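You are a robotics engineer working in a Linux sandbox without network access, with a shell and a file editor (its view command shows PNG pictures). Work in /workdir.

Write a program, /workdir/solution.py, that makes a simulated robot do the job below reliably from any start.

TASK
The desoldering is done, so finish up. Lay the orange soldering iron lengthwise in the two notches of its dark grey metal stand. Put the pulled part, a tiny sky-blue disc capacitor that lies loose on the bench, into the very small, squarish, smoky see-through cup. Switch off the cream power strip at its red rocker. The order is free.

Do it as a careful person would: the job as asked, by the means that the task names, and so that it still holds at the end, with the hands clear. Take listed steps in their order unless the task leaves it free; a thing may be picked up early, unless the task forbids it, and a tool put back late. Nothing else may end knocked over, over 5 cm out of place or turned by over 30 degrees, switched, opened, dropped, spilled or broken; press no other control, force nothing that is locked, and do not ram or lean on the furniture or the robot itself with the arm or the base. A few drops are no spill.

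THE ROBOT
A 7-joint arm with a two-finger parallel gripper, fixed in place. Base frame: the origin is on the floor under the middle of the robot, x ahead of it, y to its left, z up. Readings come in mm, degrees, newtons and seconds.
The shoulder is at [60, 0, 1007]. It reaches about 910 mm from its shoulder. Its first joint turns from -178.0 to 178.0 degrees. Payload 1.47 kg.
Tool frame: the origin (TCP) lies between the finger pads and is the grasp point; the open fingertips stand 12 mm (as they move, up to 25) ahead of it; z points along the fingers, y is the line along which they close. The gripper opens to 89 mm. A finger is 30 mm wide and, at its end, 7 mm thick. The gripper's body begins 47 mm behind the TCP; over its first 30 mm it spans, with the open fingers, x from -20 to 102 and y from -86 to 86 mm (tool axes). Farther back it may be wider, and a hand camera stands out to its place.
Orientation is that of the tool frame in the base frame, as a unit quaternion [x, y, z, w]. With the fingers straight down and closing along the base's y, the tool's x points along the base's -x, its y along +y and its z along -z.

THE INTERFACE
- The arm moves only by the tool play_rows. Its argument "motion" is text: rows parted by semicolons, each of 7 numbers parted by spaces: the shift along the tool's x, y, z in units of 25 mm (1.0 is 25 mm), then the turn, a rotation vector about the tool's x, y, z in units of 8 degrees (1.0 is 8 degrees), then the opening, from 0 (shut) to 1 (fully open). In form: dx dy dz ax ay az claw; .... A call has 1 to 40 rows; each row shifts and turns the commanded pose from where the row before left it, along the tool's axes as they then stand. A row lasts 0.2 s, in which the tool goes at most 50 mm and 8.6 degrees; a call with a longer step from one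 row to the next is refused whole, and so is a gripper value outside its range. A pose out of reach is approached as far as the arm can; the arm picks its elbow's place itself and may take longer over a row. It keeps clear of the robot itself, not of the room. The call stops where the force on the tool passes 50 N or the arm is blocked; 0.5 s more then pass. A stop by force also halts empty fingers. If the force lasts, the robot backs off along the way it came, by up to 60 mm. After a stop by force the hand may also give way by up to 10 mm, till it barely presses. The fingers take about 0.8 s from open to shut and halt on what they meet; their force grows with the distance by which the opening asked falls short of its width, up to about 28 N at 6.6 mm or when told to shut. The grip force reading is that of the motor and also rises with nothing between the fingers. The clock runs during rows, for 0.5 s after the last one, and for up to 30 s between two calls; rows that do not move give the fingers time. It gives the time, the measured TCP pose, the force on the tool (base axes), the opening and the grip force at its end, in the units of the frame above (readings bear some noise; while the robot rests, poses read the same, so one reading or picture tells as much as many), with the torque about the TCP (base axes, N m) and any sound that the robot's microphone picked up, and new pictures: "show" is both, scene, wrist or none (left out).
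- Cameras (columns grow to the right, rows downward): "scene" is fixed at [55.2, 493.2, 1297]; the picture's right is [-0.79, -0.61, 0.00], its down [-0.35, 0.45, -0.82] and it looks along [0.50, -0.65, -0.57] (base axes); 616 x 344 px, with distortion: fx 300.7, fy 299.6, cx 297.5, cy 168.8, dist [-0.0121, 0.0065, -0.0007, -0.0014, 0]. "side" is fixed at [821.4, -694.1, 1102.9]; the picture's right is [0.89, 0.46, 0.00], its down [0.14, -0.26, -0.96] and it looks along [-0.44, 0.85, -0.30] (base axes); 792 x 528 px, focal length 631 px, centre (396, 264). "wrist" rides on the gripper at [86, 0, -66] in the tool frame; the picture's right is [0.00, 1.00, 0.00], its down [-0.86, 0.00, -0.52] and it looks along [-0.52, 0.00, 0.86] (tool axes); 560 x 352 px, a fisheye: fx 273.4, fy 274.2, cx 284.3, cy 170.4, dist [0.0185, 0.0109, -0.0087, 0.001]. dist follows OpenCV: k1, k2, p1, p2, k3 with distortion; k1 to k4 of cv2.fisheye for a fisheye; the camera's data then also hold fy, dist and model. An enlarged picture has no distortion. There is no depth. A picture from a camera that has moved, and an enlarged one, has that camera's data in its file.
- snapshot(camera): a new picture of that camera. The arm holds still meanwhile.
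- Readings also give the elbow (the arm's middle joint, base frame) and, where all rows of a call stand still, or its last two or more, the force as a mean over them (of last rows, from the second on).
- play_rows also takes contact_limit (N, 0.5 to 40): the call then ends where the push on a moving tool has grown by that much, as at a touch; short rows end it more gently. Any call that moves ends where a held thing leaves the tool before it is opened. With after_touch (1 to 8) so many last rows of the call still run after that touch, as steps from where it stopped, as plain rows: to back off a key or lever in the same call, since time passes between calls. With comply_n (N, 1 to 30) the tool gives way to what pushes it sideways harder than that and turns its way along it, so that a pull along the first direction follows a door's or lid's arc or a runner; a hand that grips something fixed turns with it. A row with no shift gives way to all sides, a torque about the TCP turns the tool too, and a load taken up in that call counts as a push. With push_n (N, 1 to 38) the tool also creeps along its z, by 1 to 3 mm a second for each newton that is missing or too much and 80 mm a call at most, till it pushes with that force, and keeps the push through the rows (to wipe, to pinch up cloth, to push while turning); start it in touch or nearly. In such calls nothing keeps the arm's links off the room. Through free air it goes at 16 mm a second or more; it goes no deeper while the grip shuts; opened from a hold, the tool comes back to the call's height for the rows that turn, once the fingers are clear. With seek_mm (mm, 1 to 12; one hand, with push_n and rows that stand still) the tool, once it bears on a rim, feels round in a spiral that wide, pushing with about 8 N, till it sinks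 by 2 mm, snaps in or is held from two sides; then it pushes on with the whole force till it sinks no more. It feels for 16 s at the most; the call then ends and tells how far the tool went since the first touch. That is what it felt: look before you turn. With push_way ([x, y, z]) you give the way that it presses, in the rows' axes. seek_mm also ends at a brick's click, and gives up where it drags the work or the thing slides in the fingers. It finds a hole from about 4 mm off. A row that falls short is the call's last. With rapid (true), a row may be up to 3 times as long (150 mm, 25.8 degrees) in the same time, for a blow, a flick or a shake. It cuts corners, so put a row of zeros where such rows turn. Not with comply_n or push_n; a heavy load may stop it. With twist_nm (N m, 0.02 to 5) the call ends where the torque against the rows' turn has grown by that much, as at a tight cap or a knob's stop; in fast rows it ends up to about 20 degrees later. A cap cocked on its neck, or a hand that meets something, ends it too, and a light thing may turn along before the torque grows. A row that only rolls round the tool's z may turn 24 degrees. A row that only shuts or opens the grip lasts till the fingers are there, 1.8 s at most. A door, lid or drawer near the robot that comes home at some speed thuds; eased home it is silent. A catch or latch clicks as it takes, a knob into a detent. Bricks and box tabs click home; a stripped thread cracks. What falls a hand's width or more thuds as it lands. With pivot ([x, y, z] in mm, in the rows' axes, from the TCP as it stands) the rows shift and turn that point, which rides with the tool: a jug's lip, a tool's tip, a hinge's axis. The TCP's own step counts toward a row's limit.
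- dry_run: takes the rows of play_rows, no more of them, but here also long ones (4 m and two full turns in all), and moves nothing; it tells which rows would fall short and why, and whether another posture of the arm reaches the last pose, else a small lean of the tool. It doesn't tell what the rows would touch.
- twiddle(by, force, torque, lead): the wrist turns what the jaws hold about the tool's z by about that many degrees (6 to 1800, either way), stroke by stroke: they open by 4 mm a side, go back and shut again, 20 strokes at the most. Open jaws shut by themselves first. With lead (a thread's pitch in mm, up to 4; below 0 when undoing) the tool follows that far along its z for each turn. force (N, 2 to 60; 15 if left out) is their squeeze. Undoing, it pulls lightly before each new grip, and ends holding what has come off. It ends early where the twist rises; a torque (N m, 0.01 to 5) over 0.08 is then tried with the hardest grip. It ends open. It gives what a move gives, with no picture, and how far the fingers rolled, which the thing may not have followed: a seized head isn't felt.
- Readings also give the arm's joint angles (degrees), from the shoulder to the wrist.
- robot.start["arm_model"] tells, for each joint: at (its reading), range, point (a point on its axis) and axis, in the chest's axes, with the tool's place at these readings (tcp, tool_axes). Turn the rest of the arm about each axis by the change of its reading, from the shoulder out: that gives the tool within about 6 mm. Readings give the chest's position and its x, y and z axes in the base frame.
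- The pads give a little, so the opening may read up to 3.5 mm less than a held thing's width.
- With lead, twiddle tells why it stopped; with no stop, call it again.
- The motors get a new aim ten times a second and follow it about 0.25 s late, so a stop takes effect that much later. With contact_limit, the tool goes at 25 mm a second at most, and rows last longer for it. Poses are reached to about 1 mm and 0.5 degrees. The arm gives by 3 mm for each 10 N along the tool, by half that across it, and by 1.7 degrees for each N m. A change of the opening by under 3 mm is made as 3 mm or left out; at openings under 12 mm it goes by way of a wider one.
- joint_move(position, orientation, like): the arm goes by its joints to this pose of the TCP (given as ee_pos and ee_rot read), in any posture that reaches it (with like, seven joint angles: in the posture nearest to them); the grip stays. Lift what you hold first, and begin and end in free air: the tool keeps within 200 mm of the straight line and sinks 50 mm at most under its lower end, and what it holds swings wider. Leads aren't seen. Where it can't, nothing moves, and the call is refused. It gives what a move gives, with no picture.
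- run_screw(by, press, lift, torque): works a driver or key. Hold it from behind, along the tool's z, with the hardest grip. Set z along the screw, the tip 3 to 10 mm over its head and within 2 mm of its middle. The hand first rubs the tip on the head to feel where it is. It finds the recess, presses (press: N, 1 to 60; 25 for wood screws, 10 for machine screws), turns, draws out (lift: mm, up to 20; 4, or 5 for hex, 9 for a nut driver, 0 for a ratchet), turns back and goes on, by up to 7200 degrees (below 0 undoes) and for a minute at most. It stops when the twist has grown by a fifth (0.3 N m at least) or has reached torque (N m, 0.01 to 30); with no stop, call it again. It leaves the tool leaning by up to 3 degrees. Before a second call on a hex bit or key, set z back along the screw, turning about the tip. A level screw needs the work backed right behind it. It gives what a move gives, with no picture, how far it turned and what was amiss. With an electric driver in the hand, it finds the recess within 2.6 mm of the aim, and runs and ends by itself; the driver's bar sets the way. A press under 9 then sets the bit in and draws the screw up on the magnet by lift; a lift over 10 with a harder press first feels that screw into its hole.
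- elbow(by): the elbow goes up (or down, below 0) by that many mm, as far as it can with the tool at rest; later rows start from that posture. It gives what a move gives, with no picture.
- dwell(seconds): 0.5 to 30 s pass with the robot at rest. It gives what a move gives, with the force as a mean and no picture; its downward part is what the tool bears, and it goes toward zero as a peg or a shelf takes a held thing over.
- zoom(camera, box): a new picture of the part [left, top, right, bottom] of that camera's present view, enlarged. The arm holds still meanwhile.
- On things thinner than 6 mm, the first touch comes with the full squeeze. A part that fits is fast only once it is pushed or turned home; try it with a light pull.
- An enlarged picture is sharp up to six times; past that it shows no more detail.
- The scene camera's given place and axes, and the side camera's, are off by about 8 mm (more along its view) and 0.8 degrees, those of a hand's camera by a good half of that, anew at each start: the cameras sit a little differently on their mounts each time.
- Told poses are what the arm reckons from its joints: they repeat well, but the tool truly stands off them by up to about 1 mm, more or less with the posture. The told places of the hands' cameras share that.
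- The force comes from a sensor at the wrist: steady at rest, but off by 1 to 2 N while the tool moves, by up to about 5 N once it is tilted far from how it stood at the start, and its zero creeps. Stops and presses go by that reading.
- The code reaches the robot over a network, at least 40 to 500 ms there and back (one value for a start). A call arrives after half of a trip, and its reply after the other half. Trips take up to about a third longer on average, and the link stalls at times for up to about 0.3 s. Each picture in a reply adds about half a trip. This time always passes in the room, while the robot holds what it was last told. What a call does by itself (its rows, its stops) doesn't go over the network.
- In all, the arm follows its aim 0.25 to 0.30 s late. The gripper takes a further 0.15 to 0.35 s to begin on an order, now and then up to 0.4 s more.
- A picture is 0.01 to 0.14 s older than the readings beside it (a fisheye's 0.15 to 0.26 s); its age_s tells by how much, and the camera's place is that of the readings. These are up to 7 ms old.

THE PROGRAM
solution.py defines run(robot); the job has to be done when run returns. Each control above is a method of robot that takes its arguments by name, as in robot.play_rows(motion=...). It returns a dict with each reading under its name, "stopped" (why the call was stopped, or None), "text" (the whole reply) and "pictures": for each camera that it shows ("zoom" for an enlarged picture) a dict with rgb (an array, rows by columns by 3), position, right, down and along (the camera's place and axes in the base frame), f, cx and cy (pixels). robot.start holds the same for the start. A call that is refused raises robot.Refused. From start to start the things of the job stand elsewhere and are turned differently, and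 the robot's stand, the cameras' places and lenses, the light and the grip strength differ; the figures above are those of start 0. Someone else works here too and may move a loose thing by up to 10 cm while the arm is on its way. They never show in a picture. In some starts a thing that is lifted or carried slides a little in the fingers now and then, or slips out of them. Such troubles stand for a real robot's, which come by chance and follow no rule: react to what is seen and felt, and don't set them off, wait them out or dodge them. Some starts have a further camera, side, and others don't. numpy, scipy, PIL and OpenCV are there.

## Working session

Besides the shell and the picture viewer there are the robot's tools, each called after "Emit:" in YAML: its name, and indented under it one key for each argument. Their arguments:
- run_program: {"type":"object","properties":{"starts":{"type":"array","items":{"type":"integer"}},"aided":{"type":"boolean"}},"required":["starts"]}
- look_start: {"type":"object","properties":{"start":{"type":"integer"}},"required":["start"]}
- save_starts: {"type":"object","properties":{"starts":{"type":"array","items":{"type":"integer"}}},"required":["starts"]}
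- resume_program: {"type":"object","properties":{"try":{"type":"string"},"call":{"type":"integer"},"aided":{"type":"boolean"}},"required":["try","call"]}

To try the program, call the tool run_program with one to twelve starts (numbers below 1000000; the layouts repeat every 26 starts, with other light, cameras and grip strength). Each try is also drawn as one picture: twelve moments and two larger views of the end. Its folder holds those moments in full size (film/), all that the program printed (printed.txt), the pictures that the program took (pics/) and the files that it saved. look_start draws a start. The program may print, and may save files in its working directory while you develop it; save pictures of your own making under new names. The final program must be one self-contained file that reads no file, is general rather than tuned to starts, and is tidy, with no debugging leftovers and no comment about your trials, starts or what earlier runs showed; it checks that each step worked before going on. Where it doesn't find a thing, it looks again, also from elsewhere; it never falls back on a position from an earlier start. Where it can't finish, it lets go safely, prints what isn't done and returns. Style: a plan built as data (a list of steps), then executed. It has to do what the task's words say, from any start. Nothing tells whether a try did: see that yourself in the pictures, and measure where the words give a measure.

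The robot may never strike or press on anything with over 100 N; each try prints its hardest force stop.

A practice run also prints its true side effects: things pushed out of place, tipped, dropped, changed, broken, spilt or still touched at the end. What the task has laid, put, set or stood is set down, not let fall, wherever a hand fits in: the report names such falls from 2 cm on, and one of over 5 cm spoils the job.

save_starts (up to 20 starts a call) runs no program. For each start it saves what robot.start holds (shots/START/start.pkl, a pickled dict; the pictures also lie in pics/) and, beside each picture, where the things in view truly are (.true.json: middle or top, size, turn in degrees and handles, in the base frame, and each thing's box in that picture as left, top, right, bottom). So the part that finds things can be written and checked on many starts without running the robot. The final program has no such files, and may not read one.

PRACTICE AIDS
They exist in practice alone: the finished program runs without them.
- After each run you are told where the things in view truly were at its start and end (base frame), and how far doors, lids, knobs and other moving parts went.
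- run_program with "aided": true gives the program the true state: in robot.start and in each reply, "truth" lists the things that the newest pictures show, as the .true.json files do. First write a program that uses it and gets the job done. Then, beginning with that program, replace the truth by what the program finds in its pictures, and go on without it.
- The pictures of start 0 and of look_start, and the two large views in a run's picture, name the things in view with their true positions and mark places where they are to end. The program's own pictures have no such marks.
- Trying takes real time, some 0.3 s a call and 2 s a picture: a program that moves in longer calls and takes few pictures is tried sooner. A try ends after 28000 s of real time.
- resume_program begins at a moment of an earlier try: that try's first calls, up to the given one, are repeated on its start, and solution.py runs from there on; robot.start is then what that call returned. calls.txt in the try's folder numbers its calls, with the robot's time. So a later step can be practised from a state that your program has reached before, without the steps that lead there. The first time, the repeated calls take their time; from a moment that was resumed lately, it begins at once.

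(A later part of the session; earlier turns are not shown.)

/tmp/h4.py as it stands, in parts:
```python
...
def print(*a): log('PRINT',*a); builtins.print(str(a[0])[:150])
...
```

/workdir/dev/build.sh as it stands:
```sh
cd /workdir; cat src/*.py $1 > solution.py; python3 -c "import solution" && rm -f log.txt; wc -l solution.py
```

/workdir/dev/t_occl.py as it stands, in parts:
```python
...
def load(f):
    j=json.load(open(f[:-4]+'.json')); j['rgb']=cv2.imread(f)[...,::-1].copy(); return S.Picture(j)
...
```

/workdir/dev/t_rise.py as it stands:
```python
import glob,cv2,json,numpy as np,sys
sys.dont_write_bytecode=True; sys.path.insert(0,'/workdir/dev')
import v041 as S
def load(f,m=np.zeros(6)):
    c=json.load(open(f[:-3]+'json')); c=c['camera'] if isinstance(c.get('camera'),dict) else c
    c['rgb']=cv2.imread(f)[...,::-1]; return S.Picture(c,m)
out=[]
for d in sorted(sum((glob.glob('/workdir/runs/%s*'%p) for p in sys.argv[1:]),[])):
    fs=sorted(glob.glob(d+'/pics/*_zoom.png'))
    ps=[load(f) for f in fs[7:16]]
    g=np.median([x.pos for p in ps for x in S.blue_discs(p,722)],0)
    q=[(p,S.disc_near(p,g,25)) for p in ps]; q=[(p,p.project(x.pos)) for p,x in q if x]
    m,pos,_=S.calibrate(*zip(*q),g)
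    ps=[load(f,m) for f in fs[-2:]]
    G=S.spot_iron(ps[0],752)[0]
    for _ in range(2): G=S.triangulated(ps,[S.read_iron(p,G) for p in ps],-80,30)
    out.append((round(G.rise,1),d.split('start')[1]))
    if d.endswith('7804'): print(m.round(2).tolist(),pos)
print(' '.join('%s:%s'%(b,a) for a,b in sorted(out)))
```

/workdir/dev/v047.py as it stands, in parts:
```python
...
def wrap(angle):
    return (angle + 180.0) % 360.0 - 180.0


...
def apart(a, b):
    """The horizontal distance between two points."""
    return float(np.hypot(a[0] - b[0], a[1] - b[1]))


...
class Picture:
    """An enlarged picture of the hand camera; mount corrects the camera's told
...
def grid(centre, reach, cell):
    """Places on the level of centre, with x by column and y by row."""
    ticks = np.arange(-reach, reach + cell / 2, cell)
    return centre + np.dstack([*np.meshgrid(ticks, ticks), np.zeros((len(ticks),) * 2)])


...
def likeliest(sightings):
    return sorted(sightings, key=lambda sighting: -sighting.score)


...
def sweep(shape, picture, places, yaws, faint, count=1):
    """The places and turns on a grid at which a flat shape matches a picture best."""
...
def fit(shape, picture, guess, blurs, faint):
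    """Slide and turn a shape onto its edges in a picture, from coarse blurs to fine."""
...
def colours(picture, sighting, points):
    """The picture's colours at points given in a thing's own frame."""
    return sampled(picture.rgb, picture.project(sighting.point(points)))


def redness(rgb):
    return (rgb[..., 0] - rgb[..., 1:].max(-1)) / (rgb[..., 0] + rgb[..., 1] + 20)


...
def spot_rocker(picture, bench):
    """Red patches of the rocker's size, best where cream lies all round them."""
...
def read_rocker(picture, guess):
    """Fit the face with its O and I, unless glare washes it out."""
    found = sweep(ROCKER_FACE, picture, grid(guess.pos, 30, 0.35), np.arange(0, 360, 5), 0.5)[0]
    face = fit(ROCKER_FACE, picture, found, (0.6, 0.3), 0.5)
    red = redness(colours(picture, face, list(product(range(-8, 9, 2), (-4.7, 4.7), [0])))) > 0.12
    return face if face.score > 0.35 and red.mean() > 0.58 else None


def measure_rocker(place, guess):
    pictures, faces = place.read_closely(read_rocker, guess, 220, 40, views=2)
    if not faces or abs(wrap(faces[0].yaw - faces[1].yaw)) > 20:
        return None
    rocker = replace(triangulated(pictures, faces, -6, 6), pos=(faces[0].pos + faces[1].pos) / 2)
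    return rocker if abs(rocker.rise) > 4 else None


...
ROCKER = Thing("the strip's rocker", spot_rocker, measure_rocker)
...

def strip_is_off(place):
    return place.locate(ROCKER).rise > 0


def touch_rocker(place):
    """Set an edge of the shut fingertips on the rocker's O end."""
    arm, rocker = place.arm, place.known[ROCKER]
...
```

Emit:
resume_program:
  try: "048_start449758"
  call: 298

```text
start 449758: the program ran to its end; ended at 899 s after 323 calls; force stops 0; side effects: none; picture: runs/055_start449758/film.png
truly, at the start (base frame, mm): orange soldering iron middle [322.0, 392.0, 738.0], turned -168.0 degrees; iron rest top [337.0, 242.0, 752.0], turned 155.0 degrees; sky blue disc capacitor middle [518.0, 4.0, 722.0], turned -87.0 degrees; small clear cup middle [353.0, -100.0, 730.0], turned -128.0 degrees; red strip switch middle [618.0, 177.0, 751.0], turned to 12.0 degrees (shut -12.0, open 12.0); black remote control middle [516.0, 225.0, 729.0], turned -5.0 degrees; soldering iron rest middle [332.0, 231.0, 753.0], turned 155.0 degrees; soldering iron cord middle [474.0, 258.0, 730.0]; black iron plug middle [622.0, 220.0, 743.0], turned -87.0 degrees; flux tin lid middle [563.0, -128.0, 739.0], turned -87.0 degrees; small flux brush middle [510.0, -131.0, 724.0], turned -85.0 degrees; tin of flux paste middle [563.0, -128.0, 730.0], turned -87.0 degrees; cut-off white plug middle [539.0, 346.0, 727.0], turned -115.0 degrees
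truly, at the end (base frame, mm): orange soldering iron middle [338.0, 242.0, 768.0], turned 65.0 degrees; iron rest top [337.0, 242.0, 752.0], turned 155.0 degrees; sky blue disc capacitor middle [317.0, -43.0, 726.0], turned 17.0 degrees; small clear cup middle [316.0, -41.0, 730.0], turned -128.0 degrees; red strip switch middle [617.0, 177.0, 751.0], turned to -12.0 degrees (shut -12.0, open 12.0); block battery middle [608.0, -236.0, 744.0], turned -77.0 degrees; blue solder sucker middle [535.0, -283.0, 730.0], turned -87.0 degrees; solder sucker release button middle [538.0, -341.0, 743.0], slid to -0.0 (shut 0.0, open 3.0); solder sucker plunger middle [540.0, -392.0, 730.0], slid to -0.0 (shut 0.0, open 36.0); flux tin lid middle [563.0, -128.0, 739.0], turned -87.0 degrees; multimeter dial middle [701.0, -322.0, 757.0], turned to 0.0 degrees (shut 0.0, open 180.0); tin of flux paste middle [563.0, -128.0, 730.0], turned -87.0 degrees; small flux brush middle [510.0, -131.0, 724.0], turned -85.0 degrees; reel of solder wire middle [692.0, -180.0, 737.0], turned -87.0 degrees; teal multimeter middle [712.0, -322.0, 741.0], turned -87.0 degrees; red meter probe middle [560.0, -492.0, 727.0], turned -88.0 degrees
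truly, parts that move: red strip switch turns from -12 (shut) to 12 (open) degrees: 12 at the start, -12 to 12 on the way, -12 at the end; solder sucker release button slides from 0 (shut) to 3 (open) mm: -0 at the start, -0 to -0 on the way, -0 at the end; multimeter dial turns from 0 (shut) to 180 (open) degrees: 0 at the start, 0 to 0 on the way, 0 at the end; solder sucker plunger slides from 0 (shut) to 36 (open) mm: -0 at the start, -0 to -0 on the way, -0 at the end
true [610. 181. 755.] 12.2
the strip's rocker was not found
(509, 290) [(0.29, 0.0), (0.27, 0.0), (0.29, 0.0), (0.29, 0.0)]
(606, -227) [(0.38, 1.0), (0.33, 1.0), (0.35, 0.94), (0.32, 0.94), (0.37, 1.0), (0.32, 1.0), (0.35, 0.94), (0.31, 0.94)]
(537, -332) [(0.19, 0.0), (0.33, 0.11), (0.23, 0.0), (0.22, 0.0), (0.29, 0.0), (0.36, 0.06), (0.23, 0.0), (0.21, 0.0), (0.28, 0.0), (0.35, 0.06), (0.23, 0.0), (0.21, 0.0)]
(537, -336) [(0.22, 0.0), (0.37, 0.0), (0.23, 0.0), (0.22, 0.17)]
```

```bash
cd /workdir && sh dev/build.sh && rm -rf __pycache__ && md5sum solution.py dev/v047.py
```

```text
1420 solution.py
3e262d3740f39cec8ae73fedc7ba5508  solution.py
3e262d3740f39cec8ae73fedc7ba5508  dev/v047.py
```

```bash
cd /workdir && cat > dev/t_rscore.py <<'E'
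import sys,glob,json,cv2,numpy as np,importlib.util,pickle
from multiprocessing import Pool
spec=importlib.util.spec_from_file_location('S','dev/v047.py'); S=importlib.util.module_from_spec(spec); sys.modules['S']=S; spec.loader.exec_module(S)
cv2.setNumThreads(1)
def one(d):
    out=[]
    for f in sorted(glob.glob(d+'/pics/*_zoom.png')):
        j=json.load(open(f[:-4]+'.json'))
        if j['f']<1000 or not 925<j['position'][2]<985: continue
        j['rgb']=cv2.imread(f)[...,::-1].copy()
        if (S.redness(j['rgb'][::8,::8].astype(float))>0.12).mean()<0.004: continue
        p=S.Picture(j); c=S.likeliest(S.spot_rocker(p,720))
        if not c or c[0].score<-0.1: continue
        g=c[0]
        found=S.sweep(S.ROCKER_FACE,p,S.grid(g.pos,30,0.35),np.arange(0,360,5),0.5)[0]
        face=S.fit(S.ROCKER_FACE,p,found,(0.6,0.3),0.5)
        red=S.redness(S.colours(p,face,list(S.product(range(-8,9,2),(-4.7,4.7),[0]))))>0.12
        out.append((round(face.score,2),round(float(red.mean()),2),len(out),f))
    return out
if __name__=='__main__':
    ds=[d for d in sorted(glob.glob('runs/0[0-4]*_start*')) if len(glob.glob(d+'/pics/*_zoom.png'))>40]
    with Pool(4) as P: R=sum(P.map(one,ds),[])
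    pickle.dump(R,open('/tmp/rs.pkl','wb'))
    print(len(ds),len(R),np.percentile([r[0] for r in R],[0,1,2,5,10,50,100]))
    for r in sorted(R)[:26]: print(*r)
E
time python3 dev/t_rscore.py; rm -rf dev/__pycache__
```

```text
89 639 [0.29   0.3538 0.3876 0.41   0.49   0.69   0.79  ]
0.29 0.0 11 runs/027_start26/pics/237_zoom.png
0.29 0.0 17 runs/027_start26/pics/304_zoom.png
0.29 0.17 16 runs/027_start26/pics/288_zoom.png
0.3 0.17 10 runs/027_start26/pics/223_zoom.png
0.31 0.78 0 runs/028_start31/pics/142_zoom.png
0.33 0.06 1 runs/028_start31/pics/153_zoom.png
0.35 0.06 1 runs/043_start13007/pics/172_zoom.png
0.36 0.5 0 runs/048_start1334/pics/148_zoom.png
0.37 0.11 1 runs/030_start111/pics/161_zoom.png
0.38 0.5 0 runs/041_start130000/pics/149_zoom.png
0.38 0.5 1 runs/040_start58/pics/155_zoom.png
0.38 0.5 1 runs/043_start15609/pics/162_zoom.png
0.38 0.72 5 runs/041_start129/pics/257_zoom.png
0.39 0.11 1 runs/048_start174831/pics/173_zoom.png
0.39 0.5 0 runs/030_start104/pics/145_zoom.png
0.39 0.5 0 runs/043_start2601/pics/156_zoom.png
0.39 0.5 0 runs/048_start713389/pics/154_zoom.png
0.39 0.5 0 runs/048_start967374/pics/149_zoom.png
0.39 0.5 1 runs/048_start537982/pics/162_zoom.png
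0.39 0.5 5 runs/027_start26/pics/176_zoom.png
0.39 0.78 6 runs/049_start891877/pics/293_zoom.png
0.4 0.0 0 runs/043_start31222/pics/151_zoom.png
0.4 0.5 0 runs/027_start26/pics/141_zoom.png
0.4 0.5 0 runs/030_start105/pics/220_zoom.png
0.4 0.5 0 runs/032_start104/pics/142_zoom.png
0.4 0.5 0 runs/032_start123/pics/146_zoom.png
real	2m10.990s
user	4m4.815s
sys	0m9.039s
```

```bash
cd /workdir && python3 - <<'E'
import pickle,cv2,numpy as np
R=pickle.load(open('/tmp/rs.pkl','rb'))
A=sorted(r for r in R if r[1]>0.58)
print(len(A),np.percentile([r[0] for r in A],[0,1,2,5,10,50]))
B=sorted(r for r in R if r[1]<=0.58)
print(len(B),np.percentile([r[0] for r in B],[0,50,90,100]))
sel=A[:16]+B[::max(1,len(B)//8)][:8]
ims=[]
for r in sel:
    im=cv2.resize(cv2.imread(r[3]),(200,200),interpolation=cv2.INTER_AREA)
    cv2.putText(im,'%s %s #%d'%r[:3],(3,14),0,0.5,(0,255,255),1); cv2.putText(im,r[3][5:].replace('/pics/',' ')[:-9],(3,192),0,0.4,(0,255,255),1); ims.append(im)
cv2.imwrite('/tmp/show.png',np.vstack([np.hstack(ims[i:i+8]) for i in range(0,24,8)]))
E
```

```text
544 [0.31   0.5043 0.54   0.6315 0.66   0.7   ]
95 [0.29 0.44 0.58 0.63]
```

View /tmp/show.png

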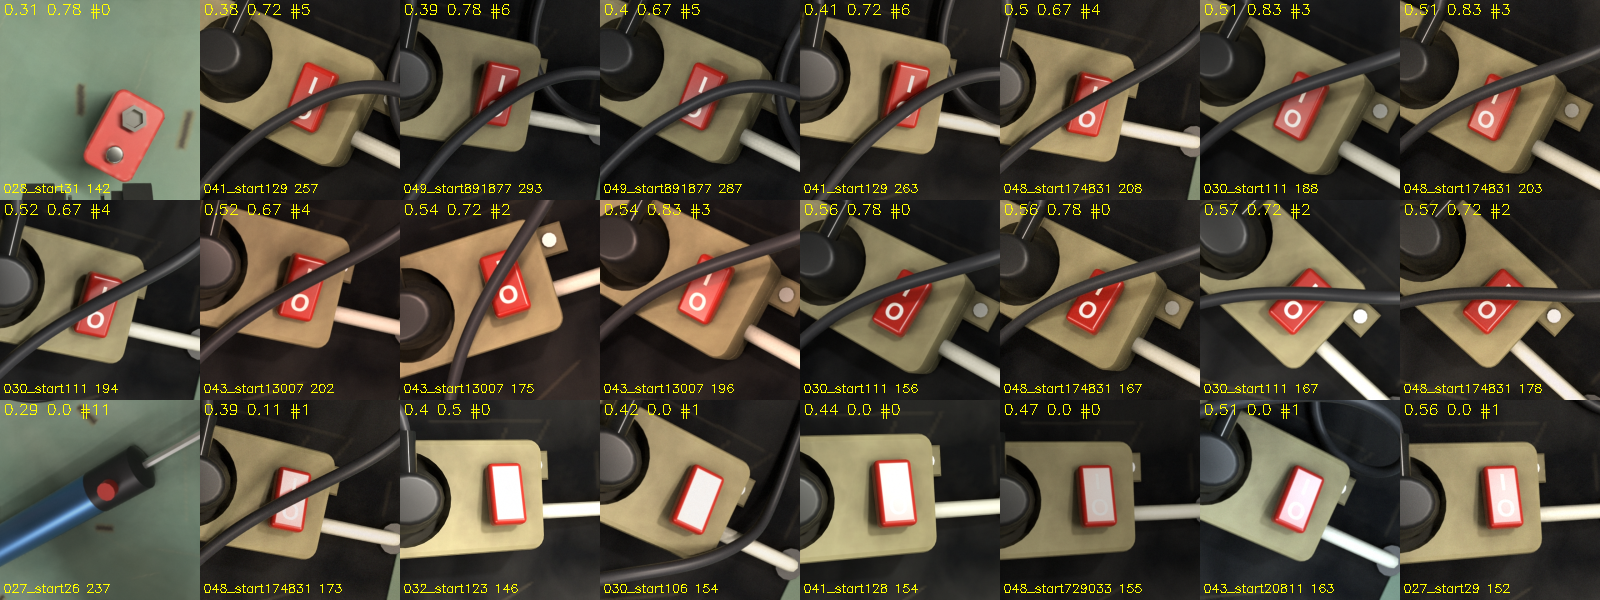

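```bash
cd /workdir && python3 - <<'E'
import glob
def sub(a,b):
    fs=[f for f in glob.glob('src/*.py') if a in open(f).read()]
    assert len(fs)==1,(fs,a)
    s=open(fs[0]).read(); assert s.count(a)==1
    open(fs[0],'w').write(s.replace(a,b))
sub('''    """Fit the face with its O and I, unless glare washes it out."""
''','''    """Fit the face with its O and I, unless glare washes it out. Much of it
    may be hidden where the rocker was surely seen before."""
''')
sub('''    return face if face.score > 0.35 and red.mean() > 0.58 else None
''','''    as_before = guess.sure and apart(face.pos, guess.pos) < 6 and abs(wrap(face.yaw - guess.yaw)) < 20
    return face if face.score > (0.35 if as_before else 0.44) and red.mean() > 0.58 else None
''')
sub('''def strip_is_off(place):
''','''def strip_is_off(place):
    """A rocker that was seen to be off still counts as off if the cord has since come to hide it."""
    last = place.known.get(ROCKER)
    if last and last.rise > 0 and (measure_rocker(place, last) or last).rise > 0:
        return True
''')
E
sh dev/build.sh && rm -rf __pycache__ && diff solution.py dev/v047.py; cp solution.py dev/v056.py; md5sum solution.py; python3 -c "
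import random
random.seed(56)
order=[7,25,10,2,4,6,14,21,23,24,3,0, 1,5,8,9,11,12,13,15,16,17,18,19, 20,22]
print([l+26*random.randint(10,38000) for l in order])"
```

```text
1426 solution.py
681,682c681
<     """Fit the face with its O and I, unless glare washes it out. Much of it
<     may be hidden where the rocker was surely seen before."""
---
>     """Fit the face with its O and I, unless glare washes it out."""
686,687c685
<     as_before = guess.sure and apart(face.pos, guess.pos) < 6 and abs(wrap(face.yaw - guess.yaw)) < 20
<     return face if face.score > (0.35 if as_before else 0.44) and red.mean() > 0.58 else None
---
>     return face if face.score > 0.35 and red.mean() > 0.58 else None
1133,1136d1130
<     """A rocker that was seen to be off still counts as off if the cord has since come to hide it."""
<     last = place.known.get(ROCKER)
<     if last and last.rise > 0 and (measure_rocker(place, last) or last).rise > 0:
<         return True
67399cfb52cfd13dc57fd33e7296da96  solution.py
[954051, 19863, 807362, 891880, 513374, 925034, 716886, 393765, 161301, 638714, 115599, 575094, 435501, 977969, 353348, 38411, 976155, 359644, 93015, 949327, 233392, 655685, 51966, 265453, 657014, 420572]
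```

Emit:
run_program:
  starts: [954051,19863,807362,891880,513374,925034,716886,393765,161301,638714,115599,575094]

```text
start 954051: the program ran to its end; ended at 340 s after 249 calls; force stops 0; side effects: none; picture: runs/056_start954051/film.png
truly, at the start (base frame, mm): orange soldering iron middle [498.0, 486.0, 738.0], turned -172.0 degrees; iron rest top [382.0, 218.0, 752.0], turned 169.0 degrees; sky blue disc capacitor middle [630.0, 35.0, 722.0], turned -85.0 degrees; small clear cup middle [571.0, 23.0, 730.0], turned -16.0 degrees; red strip switch middle [723.0, 212.0, 751.0], turned to 12.0 degrees (shut -12.0, open 12.0); soldering iron rest middle [380.0, 206.0, 753.0], turned 169.0 degrees; black remote control middle [619.0, 256.0, 729.0], turned -3.0 degrees; soldering iron cord middle [642.0, 322.0, 737.0]
truly, at the end (base frame, mm): orange soldering iron middle [382.0, 217.0, 768.0], turned 80.0 degrees; iron rest top [382.0, 218.0, 752.0], turned 169.0 degrees; sky blue disc capacitor middle [570.0, 23.0, 726.0], turned -80.0 degrees; small clear cup middle [571.0, 23.0, 730.0], turned -16.0 degrees; red strip switch middle [722.0, 212.0, 751.0], turned to -11.8 degrees (shut -12.0, open 12.0); soldering iron rest middle [380.0, 206.0, 753.0], turned 169.0 degrees; black remote control middle [619.0, 256.0, 729.0], turned -3.0 degrees; soldering iron cord middle [675.0, 300.0, 743.0]; black iron plug middle [725.0, 255.0, 743.0], turned -85.0 degrees; cut-off white plug middle [639.0, 378.0, 727.0], turned -110.0 degrees; small flux brush middle [627.0, -100.0, 724.0], turned -83.0 degrees
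truly, parts that move: red strip switch turns from -12 (shut) to 12 (open) degrees: 12 at the start, -11.8 to 12 on the way, -11.8 at the end; solder sucker release button slides from 0 (shut) to 3 (open) mm: -0 at the start, -0 to -0 on the way, -0 at the end; solder sucker plunger slides from 0 (shut) to 36 (open) mm: -0 at the start, -0 to -0 on the way, -0 at the end
The capacitor is in the cup, the strip is off and the iron lies in its stand.

start 19863: the program ran to its end; ended at 347 s after 236 calls; force stops 0; side effects: none; picture: runs/056_start19863/film.png
truly, at the start (base frame, mm): orange soldering iron middle [518.0, 398.0, 736.0], turned -89.0 degrees; iron rest top [432.0, 357.0, 752.0], turned 4.0 degrees; sky blue disc capacitor middle [658.0, -31.0, 722.0], turned -89.0 degrees; small clear cup middle [725.0, -35.0, 730.0], turned 152.0 degrees; red strip switch middle [765.0, 139.0, 751.0], turned to 12.0 degrees (shut -12.0, open 12.0)
truly, at the end (base frame, mm): orange soldering iron middle [432.0, 358.0, 768.0], turned -86.0 degrees; iron rest top [432.0, 357.0, 752.0], turned 4.0 degrees; sky blue disc capacitor middle [731.0, -34.0, 728.0], turned -106.0 degrees; small clear cup middle [725.0, -35.0, 730.0], turned 152.0 degrees; red strip switch middle [764.0, 139.0, 751.0], turned to -12.0 degrees (shut -12.0, open 12.0); soldering iron rest middle [432.0, 369.0, 753.0], turned 4.0 degrees; black remote control middle [664.0, 190.0, 729.0], turned -7.0 degrees; cut-off white plug middle [691.0, 310.0, 727.0], turned -117.0 degrees
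truly, parts that move: red strip switch turns from -12 (shut) to 12 (open) degrees: 12 at the start, -12 to 12 on the way, -12 at the end; solder sucker release button slides from 0 (shut) to 3 (open) mm: -0 at the start, -0 to -0 on the way, -0 at the end; multimeter dial turns from 0 (shut) to 180 (open) degrees: 0 at the start, 0 to 0 on the way, 0 at the end; solder sucker plunger slides from 0 (shut) to 36 (open) mm: -0 at the start, -0 to -0 on the way, -0 at the end
The capacitor is in the cup, the strip is off and the iron lies in its stand.

start 807362: the program ran to its end; ended at 390 s after 240 calls; force stops 0; side effects: none; picture: runs/056_start807362/film.png
truly, at the start (base frame, mm): orange soldering iron middle [322.0, 392.0, 738.0], turned -168.0 degrees; iron rest top [337.0, 242.0, 752.0], turned 155.0 degrees; sky blue disc capacitor middle [518.0, 4.0, 722.0], turned -87.0 degrees; small clear cup middle [353.0, -100.0, 730.0], turned -128.0 degrees; red strip switch middle [618.0, 177.0, 751.0], turned to 12.0 degrees (shut -12.0, open 12.0); black remote control middle [516.0, 225.0, 729.0], turned -5.0 degrees; black iron plug middle [622.0, 220.0, 743.0], turned -87.0 degrees; soldering iron cord middle [474.0, 258.0, 730.0]; flux tin lid middle [563.0, -128.0, 739.0], turned -87.0 degrees; small flux brush middle [510.0, -131.0, 724.0], turned -85.0 degrees; tin of flux paste middle [563.0, -128.0, 730.0], turned -87.0 degrees; soldering iron rest middle [332.0, 231.0, 753.0], turned 155.0 degrees; cut-off white plug middle [539.0, 346.0, 727.0], turned -115.0 degrees; long brown button board middle [709.0, 298.0, 726.0], turned -84.0 degrees; block battery middle [608.0, -236.0, 744.0], turned -77.0 degrees;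 reel of solder wire middle [692.0, -180.0, 737.0], turned -87.0 degrees
truly, at the end (base frame, mm): orange soldering iron middle [338.0, 243.0, 768.0], turned 65.0 degrees; iron rest top [338.0, 242.0, 752.0], turned 155.0 degrees; sky blue disc capacitor middle [353.0, -103.0, 726.0], turned -49.0 degrees; small clear cup middle [353.0, -100.0, 730.0], turned -128.0 degrees; red strip switch middle [617.0, 177.0, 751.0], turned to -12.0 degrees (shut -12.0, open 12.0); soldering iron rest middle [333.0, 231.0, 753.0], turned 155.0 degrees; black remote control middle [516.0, 225.0, 729.0], turned -5.0 degrees; soldering iron cord middle [551.0, 207.0, 733.0]; black iron plug middle [622.0, 220.0, 743.0], turned -87.0 degrees; cut-off white plug middle [539.0, 346.0, 727.0], turned -115.0 degrees; small flux brush middle [510.0, -131.0, 724.0], turned -85.0 degrees; long brown button board middle [709.0, 298.0, 726.0], turned -84.0 degrees; red speaker wire middle [708.0, 306.0, 723.0]; flux tin lid middle [563.0, -128.0, 739.0], turned -87.0 degrees
truly, parts that move: red strip switch turns from -12 (shut) to 12 (open) degrees: 12 at the start, -12 to 12 on the way, -12 at the end; solder sucker release button slides from 0 (shut) to 3 (open) mm: -0 at the start, -0 to -0 on the way, -0 at the end; solder sucker plunger slides from 0 (shut) to 36 (open) mm: -0 at the start, -0 to -0 on the way, -0 at the end; multimeter dial turns from 0 (shut) to 180 (open) degrees: 0 at the start, 0 to 0 on the way, 0 at the end
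The capacitor is in the cup, the strip is off and the iron lies in its stand.

start 891880: the program ran to its end; ended at 346 s after 242 calls; force stops 0; side effects: none; picture: runs/056_start891880/film.png
truly, at the start (base frame, mm): orange soldering iron middle [314.0, 417.0, 736.0], turned 54.0 degrees; iron rest top [307.0, 656.0, 752.0], turned -3.0 degrees; sky blue disc capacitor middle [524.0, 125.0, 722.0], turned -88.0 degrees; small clear cup middle [401.0, 86.0, 730.0], turned 44.0 degrees; red strip switch middle [628.0, 297.0, 751.0], turned to 12.0 degrees (shut -12.0, open 12.0); black remote control middle [526.0, 346.0, 729.0], turned -6.0 degrees; black iron plug middle [632.0, 339.0, 743.0], turned -88.0 degrees; soldering iron cord middle [653.0, 365.0, 736.0]; small flux brush middle [515.0, -10.0, 724.0], turned -86.0 degrees; flux tin lid middle [569.0, -7.0, 739.0], turned -88.0 degrees; tin of flux paste middle [569.0, -7.0, 730.0], turned -88.0 degrees; cut-off white plug middle [550.0, 467.0, 727.0], turned -116.0 degrees
truly, at the end (base frame, mm): orange soldering iron middle [307.0, 657.0, 768.0], turned -93.0 degrees; iron rest top [307.0, 656.0, 752.0], turned -3.0 degrees; sky blue disc capacitor middle [401.0, 87.0, 726.0], turned -84.0 degrees; small clear cup middle [401.0, 86.0, 730.0], turned 44.0 degrees; red strip switch middle [627.0, 297.0, 751.0], turned to -12.0 degrees (shut -12.0, open 12.0); soldering iron rest middle [308.0, 668.0, 753.0], turned -3.0 degrees; red handle housing middle [505.0, 718.0, 730.0], turned -87.0 degrees; cream wire offcut middle [544.0, 707.0, 733.0]; tiny blue sensor board middle [572.0, 697.0, 724.0], turned -38.0 degrees; jack lead's cut tail middle [560.0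, 741.0, 721.0]; cut-off white plug middle [550.0, 467.0, 727.0], turned -116.0 degrees; cut jack lead middle [573.0, 721.0, 722.0], turned -88.0 degrees
truly, parts that move: red strip switch turns from -12 (shut) to 12 (open) degrees: 12 at the start, -12 to 12 on the way, -12 at the end; solder sucker plunger slides from 0 (shut) to 36 (open) mm: -0 at the start, -0 to -0 on the way, -0 at the end; multimeter dial turns from 0 (shut) to 180 (open) degrees: 0 at the start, 0 to 0 on the way, 0 at the end; solder sucker release button slides from 0 (shut) to 3 (open) mm: -0 at the start, -0 to -0 on the way, -0 at the end
The capacitor is in the cup, the strip is off and the iron lies in its stand.

start 513374: the program ran to its end; ended at 437 s after 310 calls; force stops 0; side effects: none; picture: runs/056_start513374/film.png
truly, at the start (base frame, mm): orange soldering iron middle [466.0, 592.0, 738.0], turned -172.0 degrees; iron rest top [382.0, 383.0, 752.0], turned -25.0 degrees; sky blue disc capacitor middle [628.0, 136.0, 722.0], turned -87.0 degrees; small clear cup middle [415.0, -9.0, 730.0], turned 108.0 degrees; red strip switch middle [728.0, 310.0, 751.0], turned to 12.0 degrees (shut -12.0, open 12.0); soldering iron rest middle [387.0, 394.0, 753.0], turned -25.0 degrees
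truly, at the end (base frame, mm): orange soldering iron middle [384.0, 384.0, 768.0], turned -115.0 degrees; iron rest top [383.0, 383.0, 752.0], turned -25.0 degrees; sky blue disc capacitor middle [415.0, -10.0, 726.0], turned 66.0 degrees; small clear cup middle [415.0, -9.0, 730.0], turned 108.0 degrees; red strip switch middle [727.0, 310.0, 751.0], turned to -12.0 degrees (shut -12.0, open 12.0); soldering iron rest middle [388.0, 394.0, 753.0], turned -25.0 degrees; soldering iron cord middle [583.0, 362.0, 738.0]; black remote control middle [625.0, 357.0, 729.0], turned -5.0 degrees; cut-off white plug middle [648.0, 478.0, 727.0], turned -115.0 degrees
truly, parts that move: red strip switch turns from -12 (shut) to 12 (open) degrees: 12 at the start, -12 to 12 on the way, -12 at the end; solder sucker release button slides from 0 (shut) to 3 (open) mm: -0 at the start, -0 to -0 on the way, -0 at the end; multimeter dial turns from 0 (shut) to 180 (open) degrees: 0 at the start, 0 to 0 on the way, 0 at the end; solder sucker plunger slides from 0 (shut) to 36 (open) mm: -0 at the start, -0 to -0 on the way, -0 at the end
Setback while trying to put the capacitor into the cup: stopped in row 4: the held thing left the tool; the commanded pose is now the measured one
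The capacitor is in the cup, the strip is off and the iron lies in its stand.

start 925034: the program ran to its end; ended at 387 s after 240 calls; force stops 0; side effects: none; picture: runs/056_start925034/film.png
truly, at the start (base frame, mm): orange soldering iron middle [418.0, 375.0, 737.0], turned -177.0 degrees; iron rest top [452.0, 152.0, 752.0], turned 13.0 degrees; sky blue disc capacitor middle [639.0, -57.0, 722.0], turned -87.0 degrees; small clear cup middle [471.0, -16.0, 730.0], turned -28.0 degrees; red strip switch middle [738.0, 118.0, 751.0], turned to 12.0 degrees (shut -12.0, open 12.0); soldering iron rest middle [449.0, 164.0, 753.0], turned 13.0 degrees; soldering iron cord middle [585.0, 319.0, 730.0]; cut-off white plug middle [656.0, 286.0, 727.0], turned -115.0 degrees; black remote control middle [634.0, 164.0, 729.0], turned -5.0 degrees; red handle housing middle [603.0, 535.0, 730.0], turned -86.0 degrees; cream wire offcut middle [643.0, 526.0, 733.0]; black iron plug middle [740.0, 160.0, 743.0], turned -87.0 degrees; tiny blue sensor board middle [671.0, 516.0, 724.0], turned -37.0 degrees; slate capacitor middle [744.0, 449.0, 744.0], turned 136.0 degrees
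truly, at the end (base frame, mm): orange soldering iron middle [453.0, 153.0, 768.0], turned -77.0 degrees; iron rest top [452.0, 152.0, 752.0], turned 13.0 degrees; sky blue disc capacitor middle [469.0, -16.0, 727.0], turned -84.0 degrees; small clear cup middle [469.0, -17.0, 731.0], turned -29.0 degrees; red strip switch middle [737.0, 118.0, 751.0], turned to -12.0 degrees (shut -12.0, open 12.0); soldering iron rest middle [449.0, 164.0, 753.0], turned 13.0 degrees; soldering iron cord middle [623.0, 208.0, 740.0]; black remote control middle [634.0, 164.0, 729.0], turned -5.0 degrees; cut-off white plug middle [664.0, 280.0, 727.0], turned -108.0 degrees; black iron plug middle [740.0, 160.0, 743.0], turned -87.0 degrees
truly, parts that move: red strip switch turns from -12 (shut) to 12 (open) degrees: 12 at the start, -12 to 12 on the way, -12 at the end; solder sucker release button slides from 0 (shut) to 3 (open) mm: -0 at the start, -0 to -0 on the way, -0 at the end; multimeter dial turns from 0 (shut) to 180 (open) degrees: 0 at the start, 0 to 0 on the way, 0 at the end; solder sucker plunger slides from 0 (shut) to 36 (open) mm: -0 at the start, -0 to -0 on the way, -0 at the end
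The capacitor is in the cup, the strip is off and the iron lies in its stand.

start 716886: the program ran to its end; ended at 493 s after 324 calls; force stops 0; side effects: none; picture: runs/056_start716886/film.png
truly, at the start (base frame, mm): orange soldering iron middle [561.0, 364.0, 736.0], turned -90.0 degrees; iron rest top [378.0, 257.0, 752.0], turned -28.0 degrees; sky blue disc capacitor middle [621.0, -3.0, 722.0], turned -90.0 degrees; small clear cup middle [374.0, 50.0, 730.0], turned 70.0 degrees; red strip switch middle [729.0, 166.0, 751.0], turned to 12.0 degrees (shut -12.0, open 12.0); small flux brush middle [608.0, -137.0, 724.0], turned -88.0 degrees
truly, at the end (base frame, mm): orange soldering iron middle [379.0, 259.0, 768.0], turned -118.0 degrees; iron rest top [378.0, 257.0, 752.0], turned -28.0 degrees; sky blue disc capacitor middle [375.0, 53.0, 732.0], turned 89.0 degrees; small clear cup middle [374.0, 50.0, 730.0], turned 70.0 degrees; red strip switch middle [728.0, 166.0, 751.0], turned to -12.0 degrees (shut -12.0, open 12.0); soldering iron rest middle [384.0, 268.0, 753.0], turned -28.0 degrees; black remote control middle [629.0, 218.0, 729.0], turned -8.0 degrees
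truly, parts that move: red strip switch turns from -12 (shut) to 12 (open) degrees: 12 at the start, -12 to 12 on the way, -12 at the end; solder sucker release button slides from 0 (shut) to 3 (open) mm: -0 at the start, -0 to -0 on the way, -0 at the end; multimeter dial turns from 0 (shut) to 180 (open) degrees: 0 at the start, 0 to 0 on the way, 0 at the end; solder sucker plunger slides from 0 (shut) to 36 (open) mm: -0 at the start, -0 to -0 on the way, -0 at the end
Setback while trying to put the capacitor into the cup: stopped in row 13: the held thing left the tool; the commanded pose is now the measured one
Setback while trying to put the capacitor into the cup: the capacitor is not where it was
The capacitor is in the cup, the strip is off and the iron lies in its stand.

start 393765: the program ran to its end; ended at 390 s after 242 calls; force stops 0; side effects: none; picture: runs/056_start393765/film.png
truly, at the start (base frame, mm): orange soldering iron middle [32.0, 598.0, 738.0], turned -130.0 degrees; iron rest top [144.0, 399.0, 752.0], turned 30.0 degrees; sky blue disc capacitor middle [498.0, 405.0, 722.0], turned -40.0 degrees; small clear cup middle [510.0, 207.0, 730.0], turned -141.0 degrees; red strip switch middle [440.0, 597.0, 751.0], turned to 12.0 degrees (shut -12.0, open 12.0); soldering iron rest middle [138.0, 410.0, 753.0], turned 30.0 degrees
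truly, at the end (base frame, mm): orange soldering iron middle [143.0, 401.0, 768.0], turned -60.0 degrees; iron rest top [144.0, 399.0, 752.0], turned 30.0 degrees; sky blue disc capacitor middle [508.0, 208.0, 726.0], turned -35.0 degrees; small clear cup middle [510.0, 207.0, 730.0], turned -141.0 degrees; red strip switch middle [439.0, 596.0, 751.0], turned to -12.0 degrees (shut -12.0, open 12.0); soldering iron rest middle [138.0, 409.0, 753.0], turned 30.0 degrees; soldering iron cord middle [311.0, 556.0, 736.0]; black remote control middle [335.0, 554.0, 729.0], turned 42.0 degrees; cut-off white plug middle [262.0, 653.0, 727.0], turned -68.0 degrees
truly, parts that move: red strip switch turns from -12 (shut) to 12 (open) degrees: 12 at the start, -12 to 12 on the way, -12 at the end; solder sucker release button slides from 0 (shut) to 3 (open) mm: -0 at the start, -0 to -0 on the way, -0 at the end; multimeter dial turns from 0 (shut) to 180 (open) degrees: 0 at the start, 0 to 0 on the way, 0 at the end; solder sucker plunger slides from 0 (shut) to 36 (open) mm: -0 at the start, -0 to -0 on the way, -0 at the end
The capacitor is in the cup, the strip is off and the iron lies in its stand.

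start 161301: the program ran to its end; ended at 424 s after 238 calls; force stops 0; side effects: none; picture: runs/056_start161301/film.png
truly, at the start (base frame, mm): orange soldering iron middle [623.0, 289.0, 736.0], turned -96.0 degrees; iron rest top [469.0, 249.0, 752.0], turned 45.0 degrees; sky blue disc capacitor middle [647.0, -82.0, 722.0], turned -96.0 degrees; small clear cup middle [403.0, -49.0, 730.0], turned -159.0 degrees; red strip switch middle [771.0, 75.0, 751.0], turned to 12.0 degrees (shut -12.0, open 12.0); small flux brush middle [621.0, -215.0, 724.0], turned -93.0 degrees; flux tin lid middle [674.0, -219.0, 739.0], turned -96.0 degrees; black remote control middle [676.0, 137.0, 729.0], turned -14.0 degrees; soldering iron rest middle [460.0, 258.0, 753.0], turned 45.0 degrees; tin of flux paste middle [674.0, -219.0, 730.0], turned -96.0 degrees; black iron plug middle [781.0, 116.0, 743.0], turned -96.0 degrees
truly, at the end (base frame, mm): orange soldering iron middle [469.0, 249.0, 768.0], turned -45.0 degrees; iron rest top [469.0, 249.0, 752.0], turned 45.0 degrees; sky blue disc capacitor middle [402.0, -48.0, 726.0], turned -92.0 degrees; small clear cup middle [403.0, -49.0, 730.0], turned -159.0 degrees; red strip switch middle [770.0, 75.0, 751.0], turned to -12.0 degrees (shut -12.0, open 12.0); soldering iron rest middle [460.0, 258.0, 753.0], turned 45.0 degrees; black remote control middle [676.0, 137.0, 729.0], turned -14.0 degrees; cut-off white plug middle [716.0, 254.0, 727.0], turned -124.0 degrees; black iron plug middle [781.0, 116.0, 743.0], turned -96.0 degrees
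truly, parts that move: red strip switch turns from -12 (shut) to 12 (open) degrees: 12 at the start, -12 to 12 on the way, -12 at the end; solder sucker release button slides from 0 (shut) to 3 (open) mm: -0 at the start, -0 to -0 on the way, -0 at the end; multimeter dial turns from 0 (shut) to 180 (open) degrees: 0 at the start, 0 to 0 on the way, 0 at the end; solder sucker plunger slides from 0 (shut) to 36 (open) mm: -0 at the start, -0 to -0 on the way, -0 at the end
The capacitor is in the cup, the strip is off and the iron lies in its stand.

start 638714: the program ran to its end; ended at 423 s after 232 calls; force stops 0; side effects: none; picture: runs/056_start638714/film.png
truly, at the start (base frame, mm): orange soldering iron middle [501.0, 504.0, 737.0], turned 89.0 degrees; iron rest top [353.0, 91.0, 752.0], turned 164.0 degrees; sky blue disc capacitor middle [543.0, -98.0, 722.0], turned -97.0 degrees; small clear cup middle [315.0, -87.0, 730.0], turned -81.0 degrees; red strip switch middle [671.0, 57.0, 751.0], turned to 12.0 degrees (shut -12.0, open 12.0); soldering iron rest middle [350.0, 79.0, 753.0], turned 164.0 degrees; small flux brush middle [514.0, -230.0, 724.0], turned -95.0 degrees; flux tin lid middle [567.0, -235.0, 739.0], turned -97.0 degrees; tin of flux paste middle [567.0, -235.0, 730.0], turned -97.0 degrees; black remote control middle [577.0, 121.0, 729.0], turned -15.0 degrees
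truly, at the end (base frame, mm): orange soldering iron middle [354.0, 90.0, 768.0], turned 74.0 degrees; iron rest top [353.0, 91.0, 752.0], turned 164.0 degrees; sky blue disc capacitor middle [315.0, -87.0, 726.0], turned -174.0 degrees; small clear cup middle [315.0, -87.0, 730.0], turned -81.0 degrees; red strip switch middle [670.0, 57.0, 751.0], turned to -12.0 degrees (shut -12.0, open 12.0); soldering iron rest middle [350.0, 79.0, 753.0], turned 164.0 degrees; black remote control middle [577.0, 121.0, 729.0], turned -15.0 degrees; black iron plug middle [681.0, 98.0, 743.0], turned -97.0 degrees; cut-off white plug middle [619.0, 237.0, 727.0], turned -125.0 degrees; soldering iron cord middle [654.0, 235.0, 731.0]; small flux brush middle [514.0, -230.0, 724.0], turned -95.0 degrees; flux tin lid middle [567.0, -235.0, 739.0], turned -97.0 degrees; tin of flux paste middle [567.0, -235.0, 730.0], turned -97.0 degrees
truly, parts that move: red strip switch turns from -12 (shut) to 12 (open) degrees: 12 at the start, -12 to 12 on the way, -12 at the end; solder sucker release button slides from 0 (shut) to 3 (open) mm: -0 at the start, -0 to -0 on the way, -0 at the end; multimeter dial turns from 0 (shut) to 180 (open) degrees: 0 at the start, 0 to 0 on the way, 0 at the end; solder sucker plunger slides from 0 (shut) to 36 (open) mm: -0 at the start, -0 to -0 on the way, -0 at the end
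The capacitor is in the cup, the strip is off and the iron lies in its stand.

start 115599: the program ran to its end; ended at 347 s after 241 calls; force stops 0; side effects: none; picture: runs/056_start115599/film.png
truly, at the start (base frame, mm): orange soldering iron middle [487.0, 385.0, 736.0], turned -84.0 degrees; iron rest top [337.0, 317.0, 752.0], turned 168.0 degrees; sky blue disc capacitor middle [588.0, 27.0, 722.0], turned -83.0 degrees; small clear cup middle [506.0, -45.0, 730.0], turned 51.0 degrees; red strip switch middle [677.0, 207.0, 751.0], turned to 12.0 degrees (shut -12.0, open 12.0); black remote control middle [571.0, 248.0, 729.0], turned -1.0 degrees; soldering iron rest middle [334.0, 305.0, 753.0], turned 168.0 degrees; black iron plug middle [677.0, 250.0, 743.0], turned -83.0 degrees; small flux brush middle [590.0, -108.0, 724.0], turned -81.0 degrees; flux tin lid middle [643.0, -101.0, 739.0], turned -83.0 degrees; cut-off white plug middle [586.0, 370.0, 727.0], turned -111.0 degrees; tin of flux paste middle [643.0, -101.0, 730.0], turned -83.0 degrees; soldering iron cord middle [740.0, 229.0, 735.0]
truly, at the end (base frame, mm): orange soldering iron middle [336.0, 315.0, 771.0], turned 75.0 degrees; iron rest top [337.0, 317.0, 752.0], turned 168.0 degrees; sky blue disc capacitor middle [510.0, -49.0, 728.0], turned -147.0 degrees; small clear cup middle [506.0, -46.0, 730.0], turned 51.0 degrees; red strip switch middle [676.0, 207.0, 751.0], turned to -12.0 degrees (shut -12.0, open 12.0); soldering iron rest middle [334.0, 305.0, 753.0], turned 168.0 degrees; black remote control middle [571.0, 248.0, 729.0], turned -1.0 degrees; cut-off white plug middle [586.0, 370.0, 727.0], turned -111.0 degrees; black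 iron plug middle [677.0, 250.0, 743.0], turned -83.0 degrees; soldering iron cord middle [676.0, 335.0, 742.0]
truly, parts that move: red strip switch turns from -12 (shut) to 12 (open) degrees: 12 at the start, -12 to 12 on the way, -12 at the end; multimeter dial turns from 0 (shut) to 180 (open) degrees: 0 at the start, 0 to 0 on the way, 0 at the end; solder sucker plunger slides from 0 (shut) to 36 (open) mm: -0 at the start, -0 to -0 on the way, -0 at the end; solder sucker release button slides from 0 (shut) to 3 (open) mm: -0 at the start, -0 to -0 on the way, -0 at the end
The capacitor is in the cup, the strip is off and the iron lies in its stand.

start 575094: the program ran to its end; ended at 330 s after 234 calls; force stops 0; side effects: none; picture: runs/056_start575094/film.png
truly, at the start (base frame, mm): orange soldering iron middle [625.0, 304.0, 736.0], turned -96.0 degrees; iron rest top [398.0, 84.0, 752.0], turned 6.0 degrees; sky blue disc capacitor middle [647.0, -67.0, 722.0], turned -96.0 degrees; small clear cup middle [485.0, -269.0, 730.0], turned -52.0 degrees; red strip switch middle [772.0, 90.0, 751.0], turned to 12.0 degrees (shut -12.0, open 12.0); steel parts dish middle [432.0, -501.0, 741.0], turned -96.0 degrees; blackened glass fuse middle [441.0, -512.0, 737.0], turned -66.0 degrees
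truly, at the end (base frame, mm): orange soldering iron middle [398.0, 84.0, 768.0], turned -84.0 degrees; iron rest top [398.0, 84.0, 752.0], turned 6.0 degrees; sky blue disc capacitor middle [484.0, -271.0, 726.0], turned -93.0 degrees; small clear cup middle [485.0, -269.0, 730.0], turned -52.0 degrees; red strip switch middle [771.0, 90.0, 751.0], turned to -12.0 degrees (shut -12.0, open 12.0); soldering iron rest middle [397.0, 96.0, 753.0], turned 6.0 degrees; black remote control middle [678.0, 152.0, 729.0], turned -14.0 degrees
truly, parts that move: red strip switch turns from -12 (shut) to 12 (open) degrees: 12 at the start, -12 to 12 on the way, -12 at the end; solder sucker release button slides from 0 (shut) to 3 (open) mm: -0 at the start, -0 to -0 on the way, -0 at the end; solder sucker plunger slides from 0 (shut) to 36 (open) mm: -0 at the start, -0 to -0 on the way, -0 at the end; multimeter dial turns from 0 (shut) to 180 (open) degrees: 0 at the start, 0 to 0 on the way, 0 at the end
The capacitor is in the cup, the strip is off and the iron lies in its stand.
```

```bash
cd /workdir && python3 dev/t_rise.py 056; python3 - <<'E'
import cv2,numpy as np,glob
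def tile(f,t,s):
    im=cv2.resize(cv2.imread(f),(s,s),interpolation=cv2.INTER_AREA); cv2.putText(im,t,(3,14),0,0.45,(0,255,255),1); return im
ims=[]
for d in sorted(glob.glob('runs/056_start*')):
    fs=sorted(glob.glob(d+'/pics/*_zoom.png'))
    ims+=[tile(fs[i],d.split('start')[-1],180) for i in (-6,-4,-3)]
cv2.imwrite('/tmp/showA.png',np.vstack([np.hstack(ims[i:i+9]) for i in range(0,36,9)]))
fs=sorted(glob.glob('runs/056_start716886/pics/*_zoom.png'))[18:45]
ims=[tile(f,f.split('/')[-1][:3],180) for f in fs]
cv2.imwrite('/tmp/showB.png',np.vstack([np.hstack(ims[i:i+9]) for i in range(0,27,9)]))
E
```

```text
575094:-0.1 925034:-0.1 638714:0.3 716886:0.3 954051:0.3 807362:0.4 161301:0.5 19863:0.6 393765:0.7 891880:0.8 513374:0.9 115599:1.3
```

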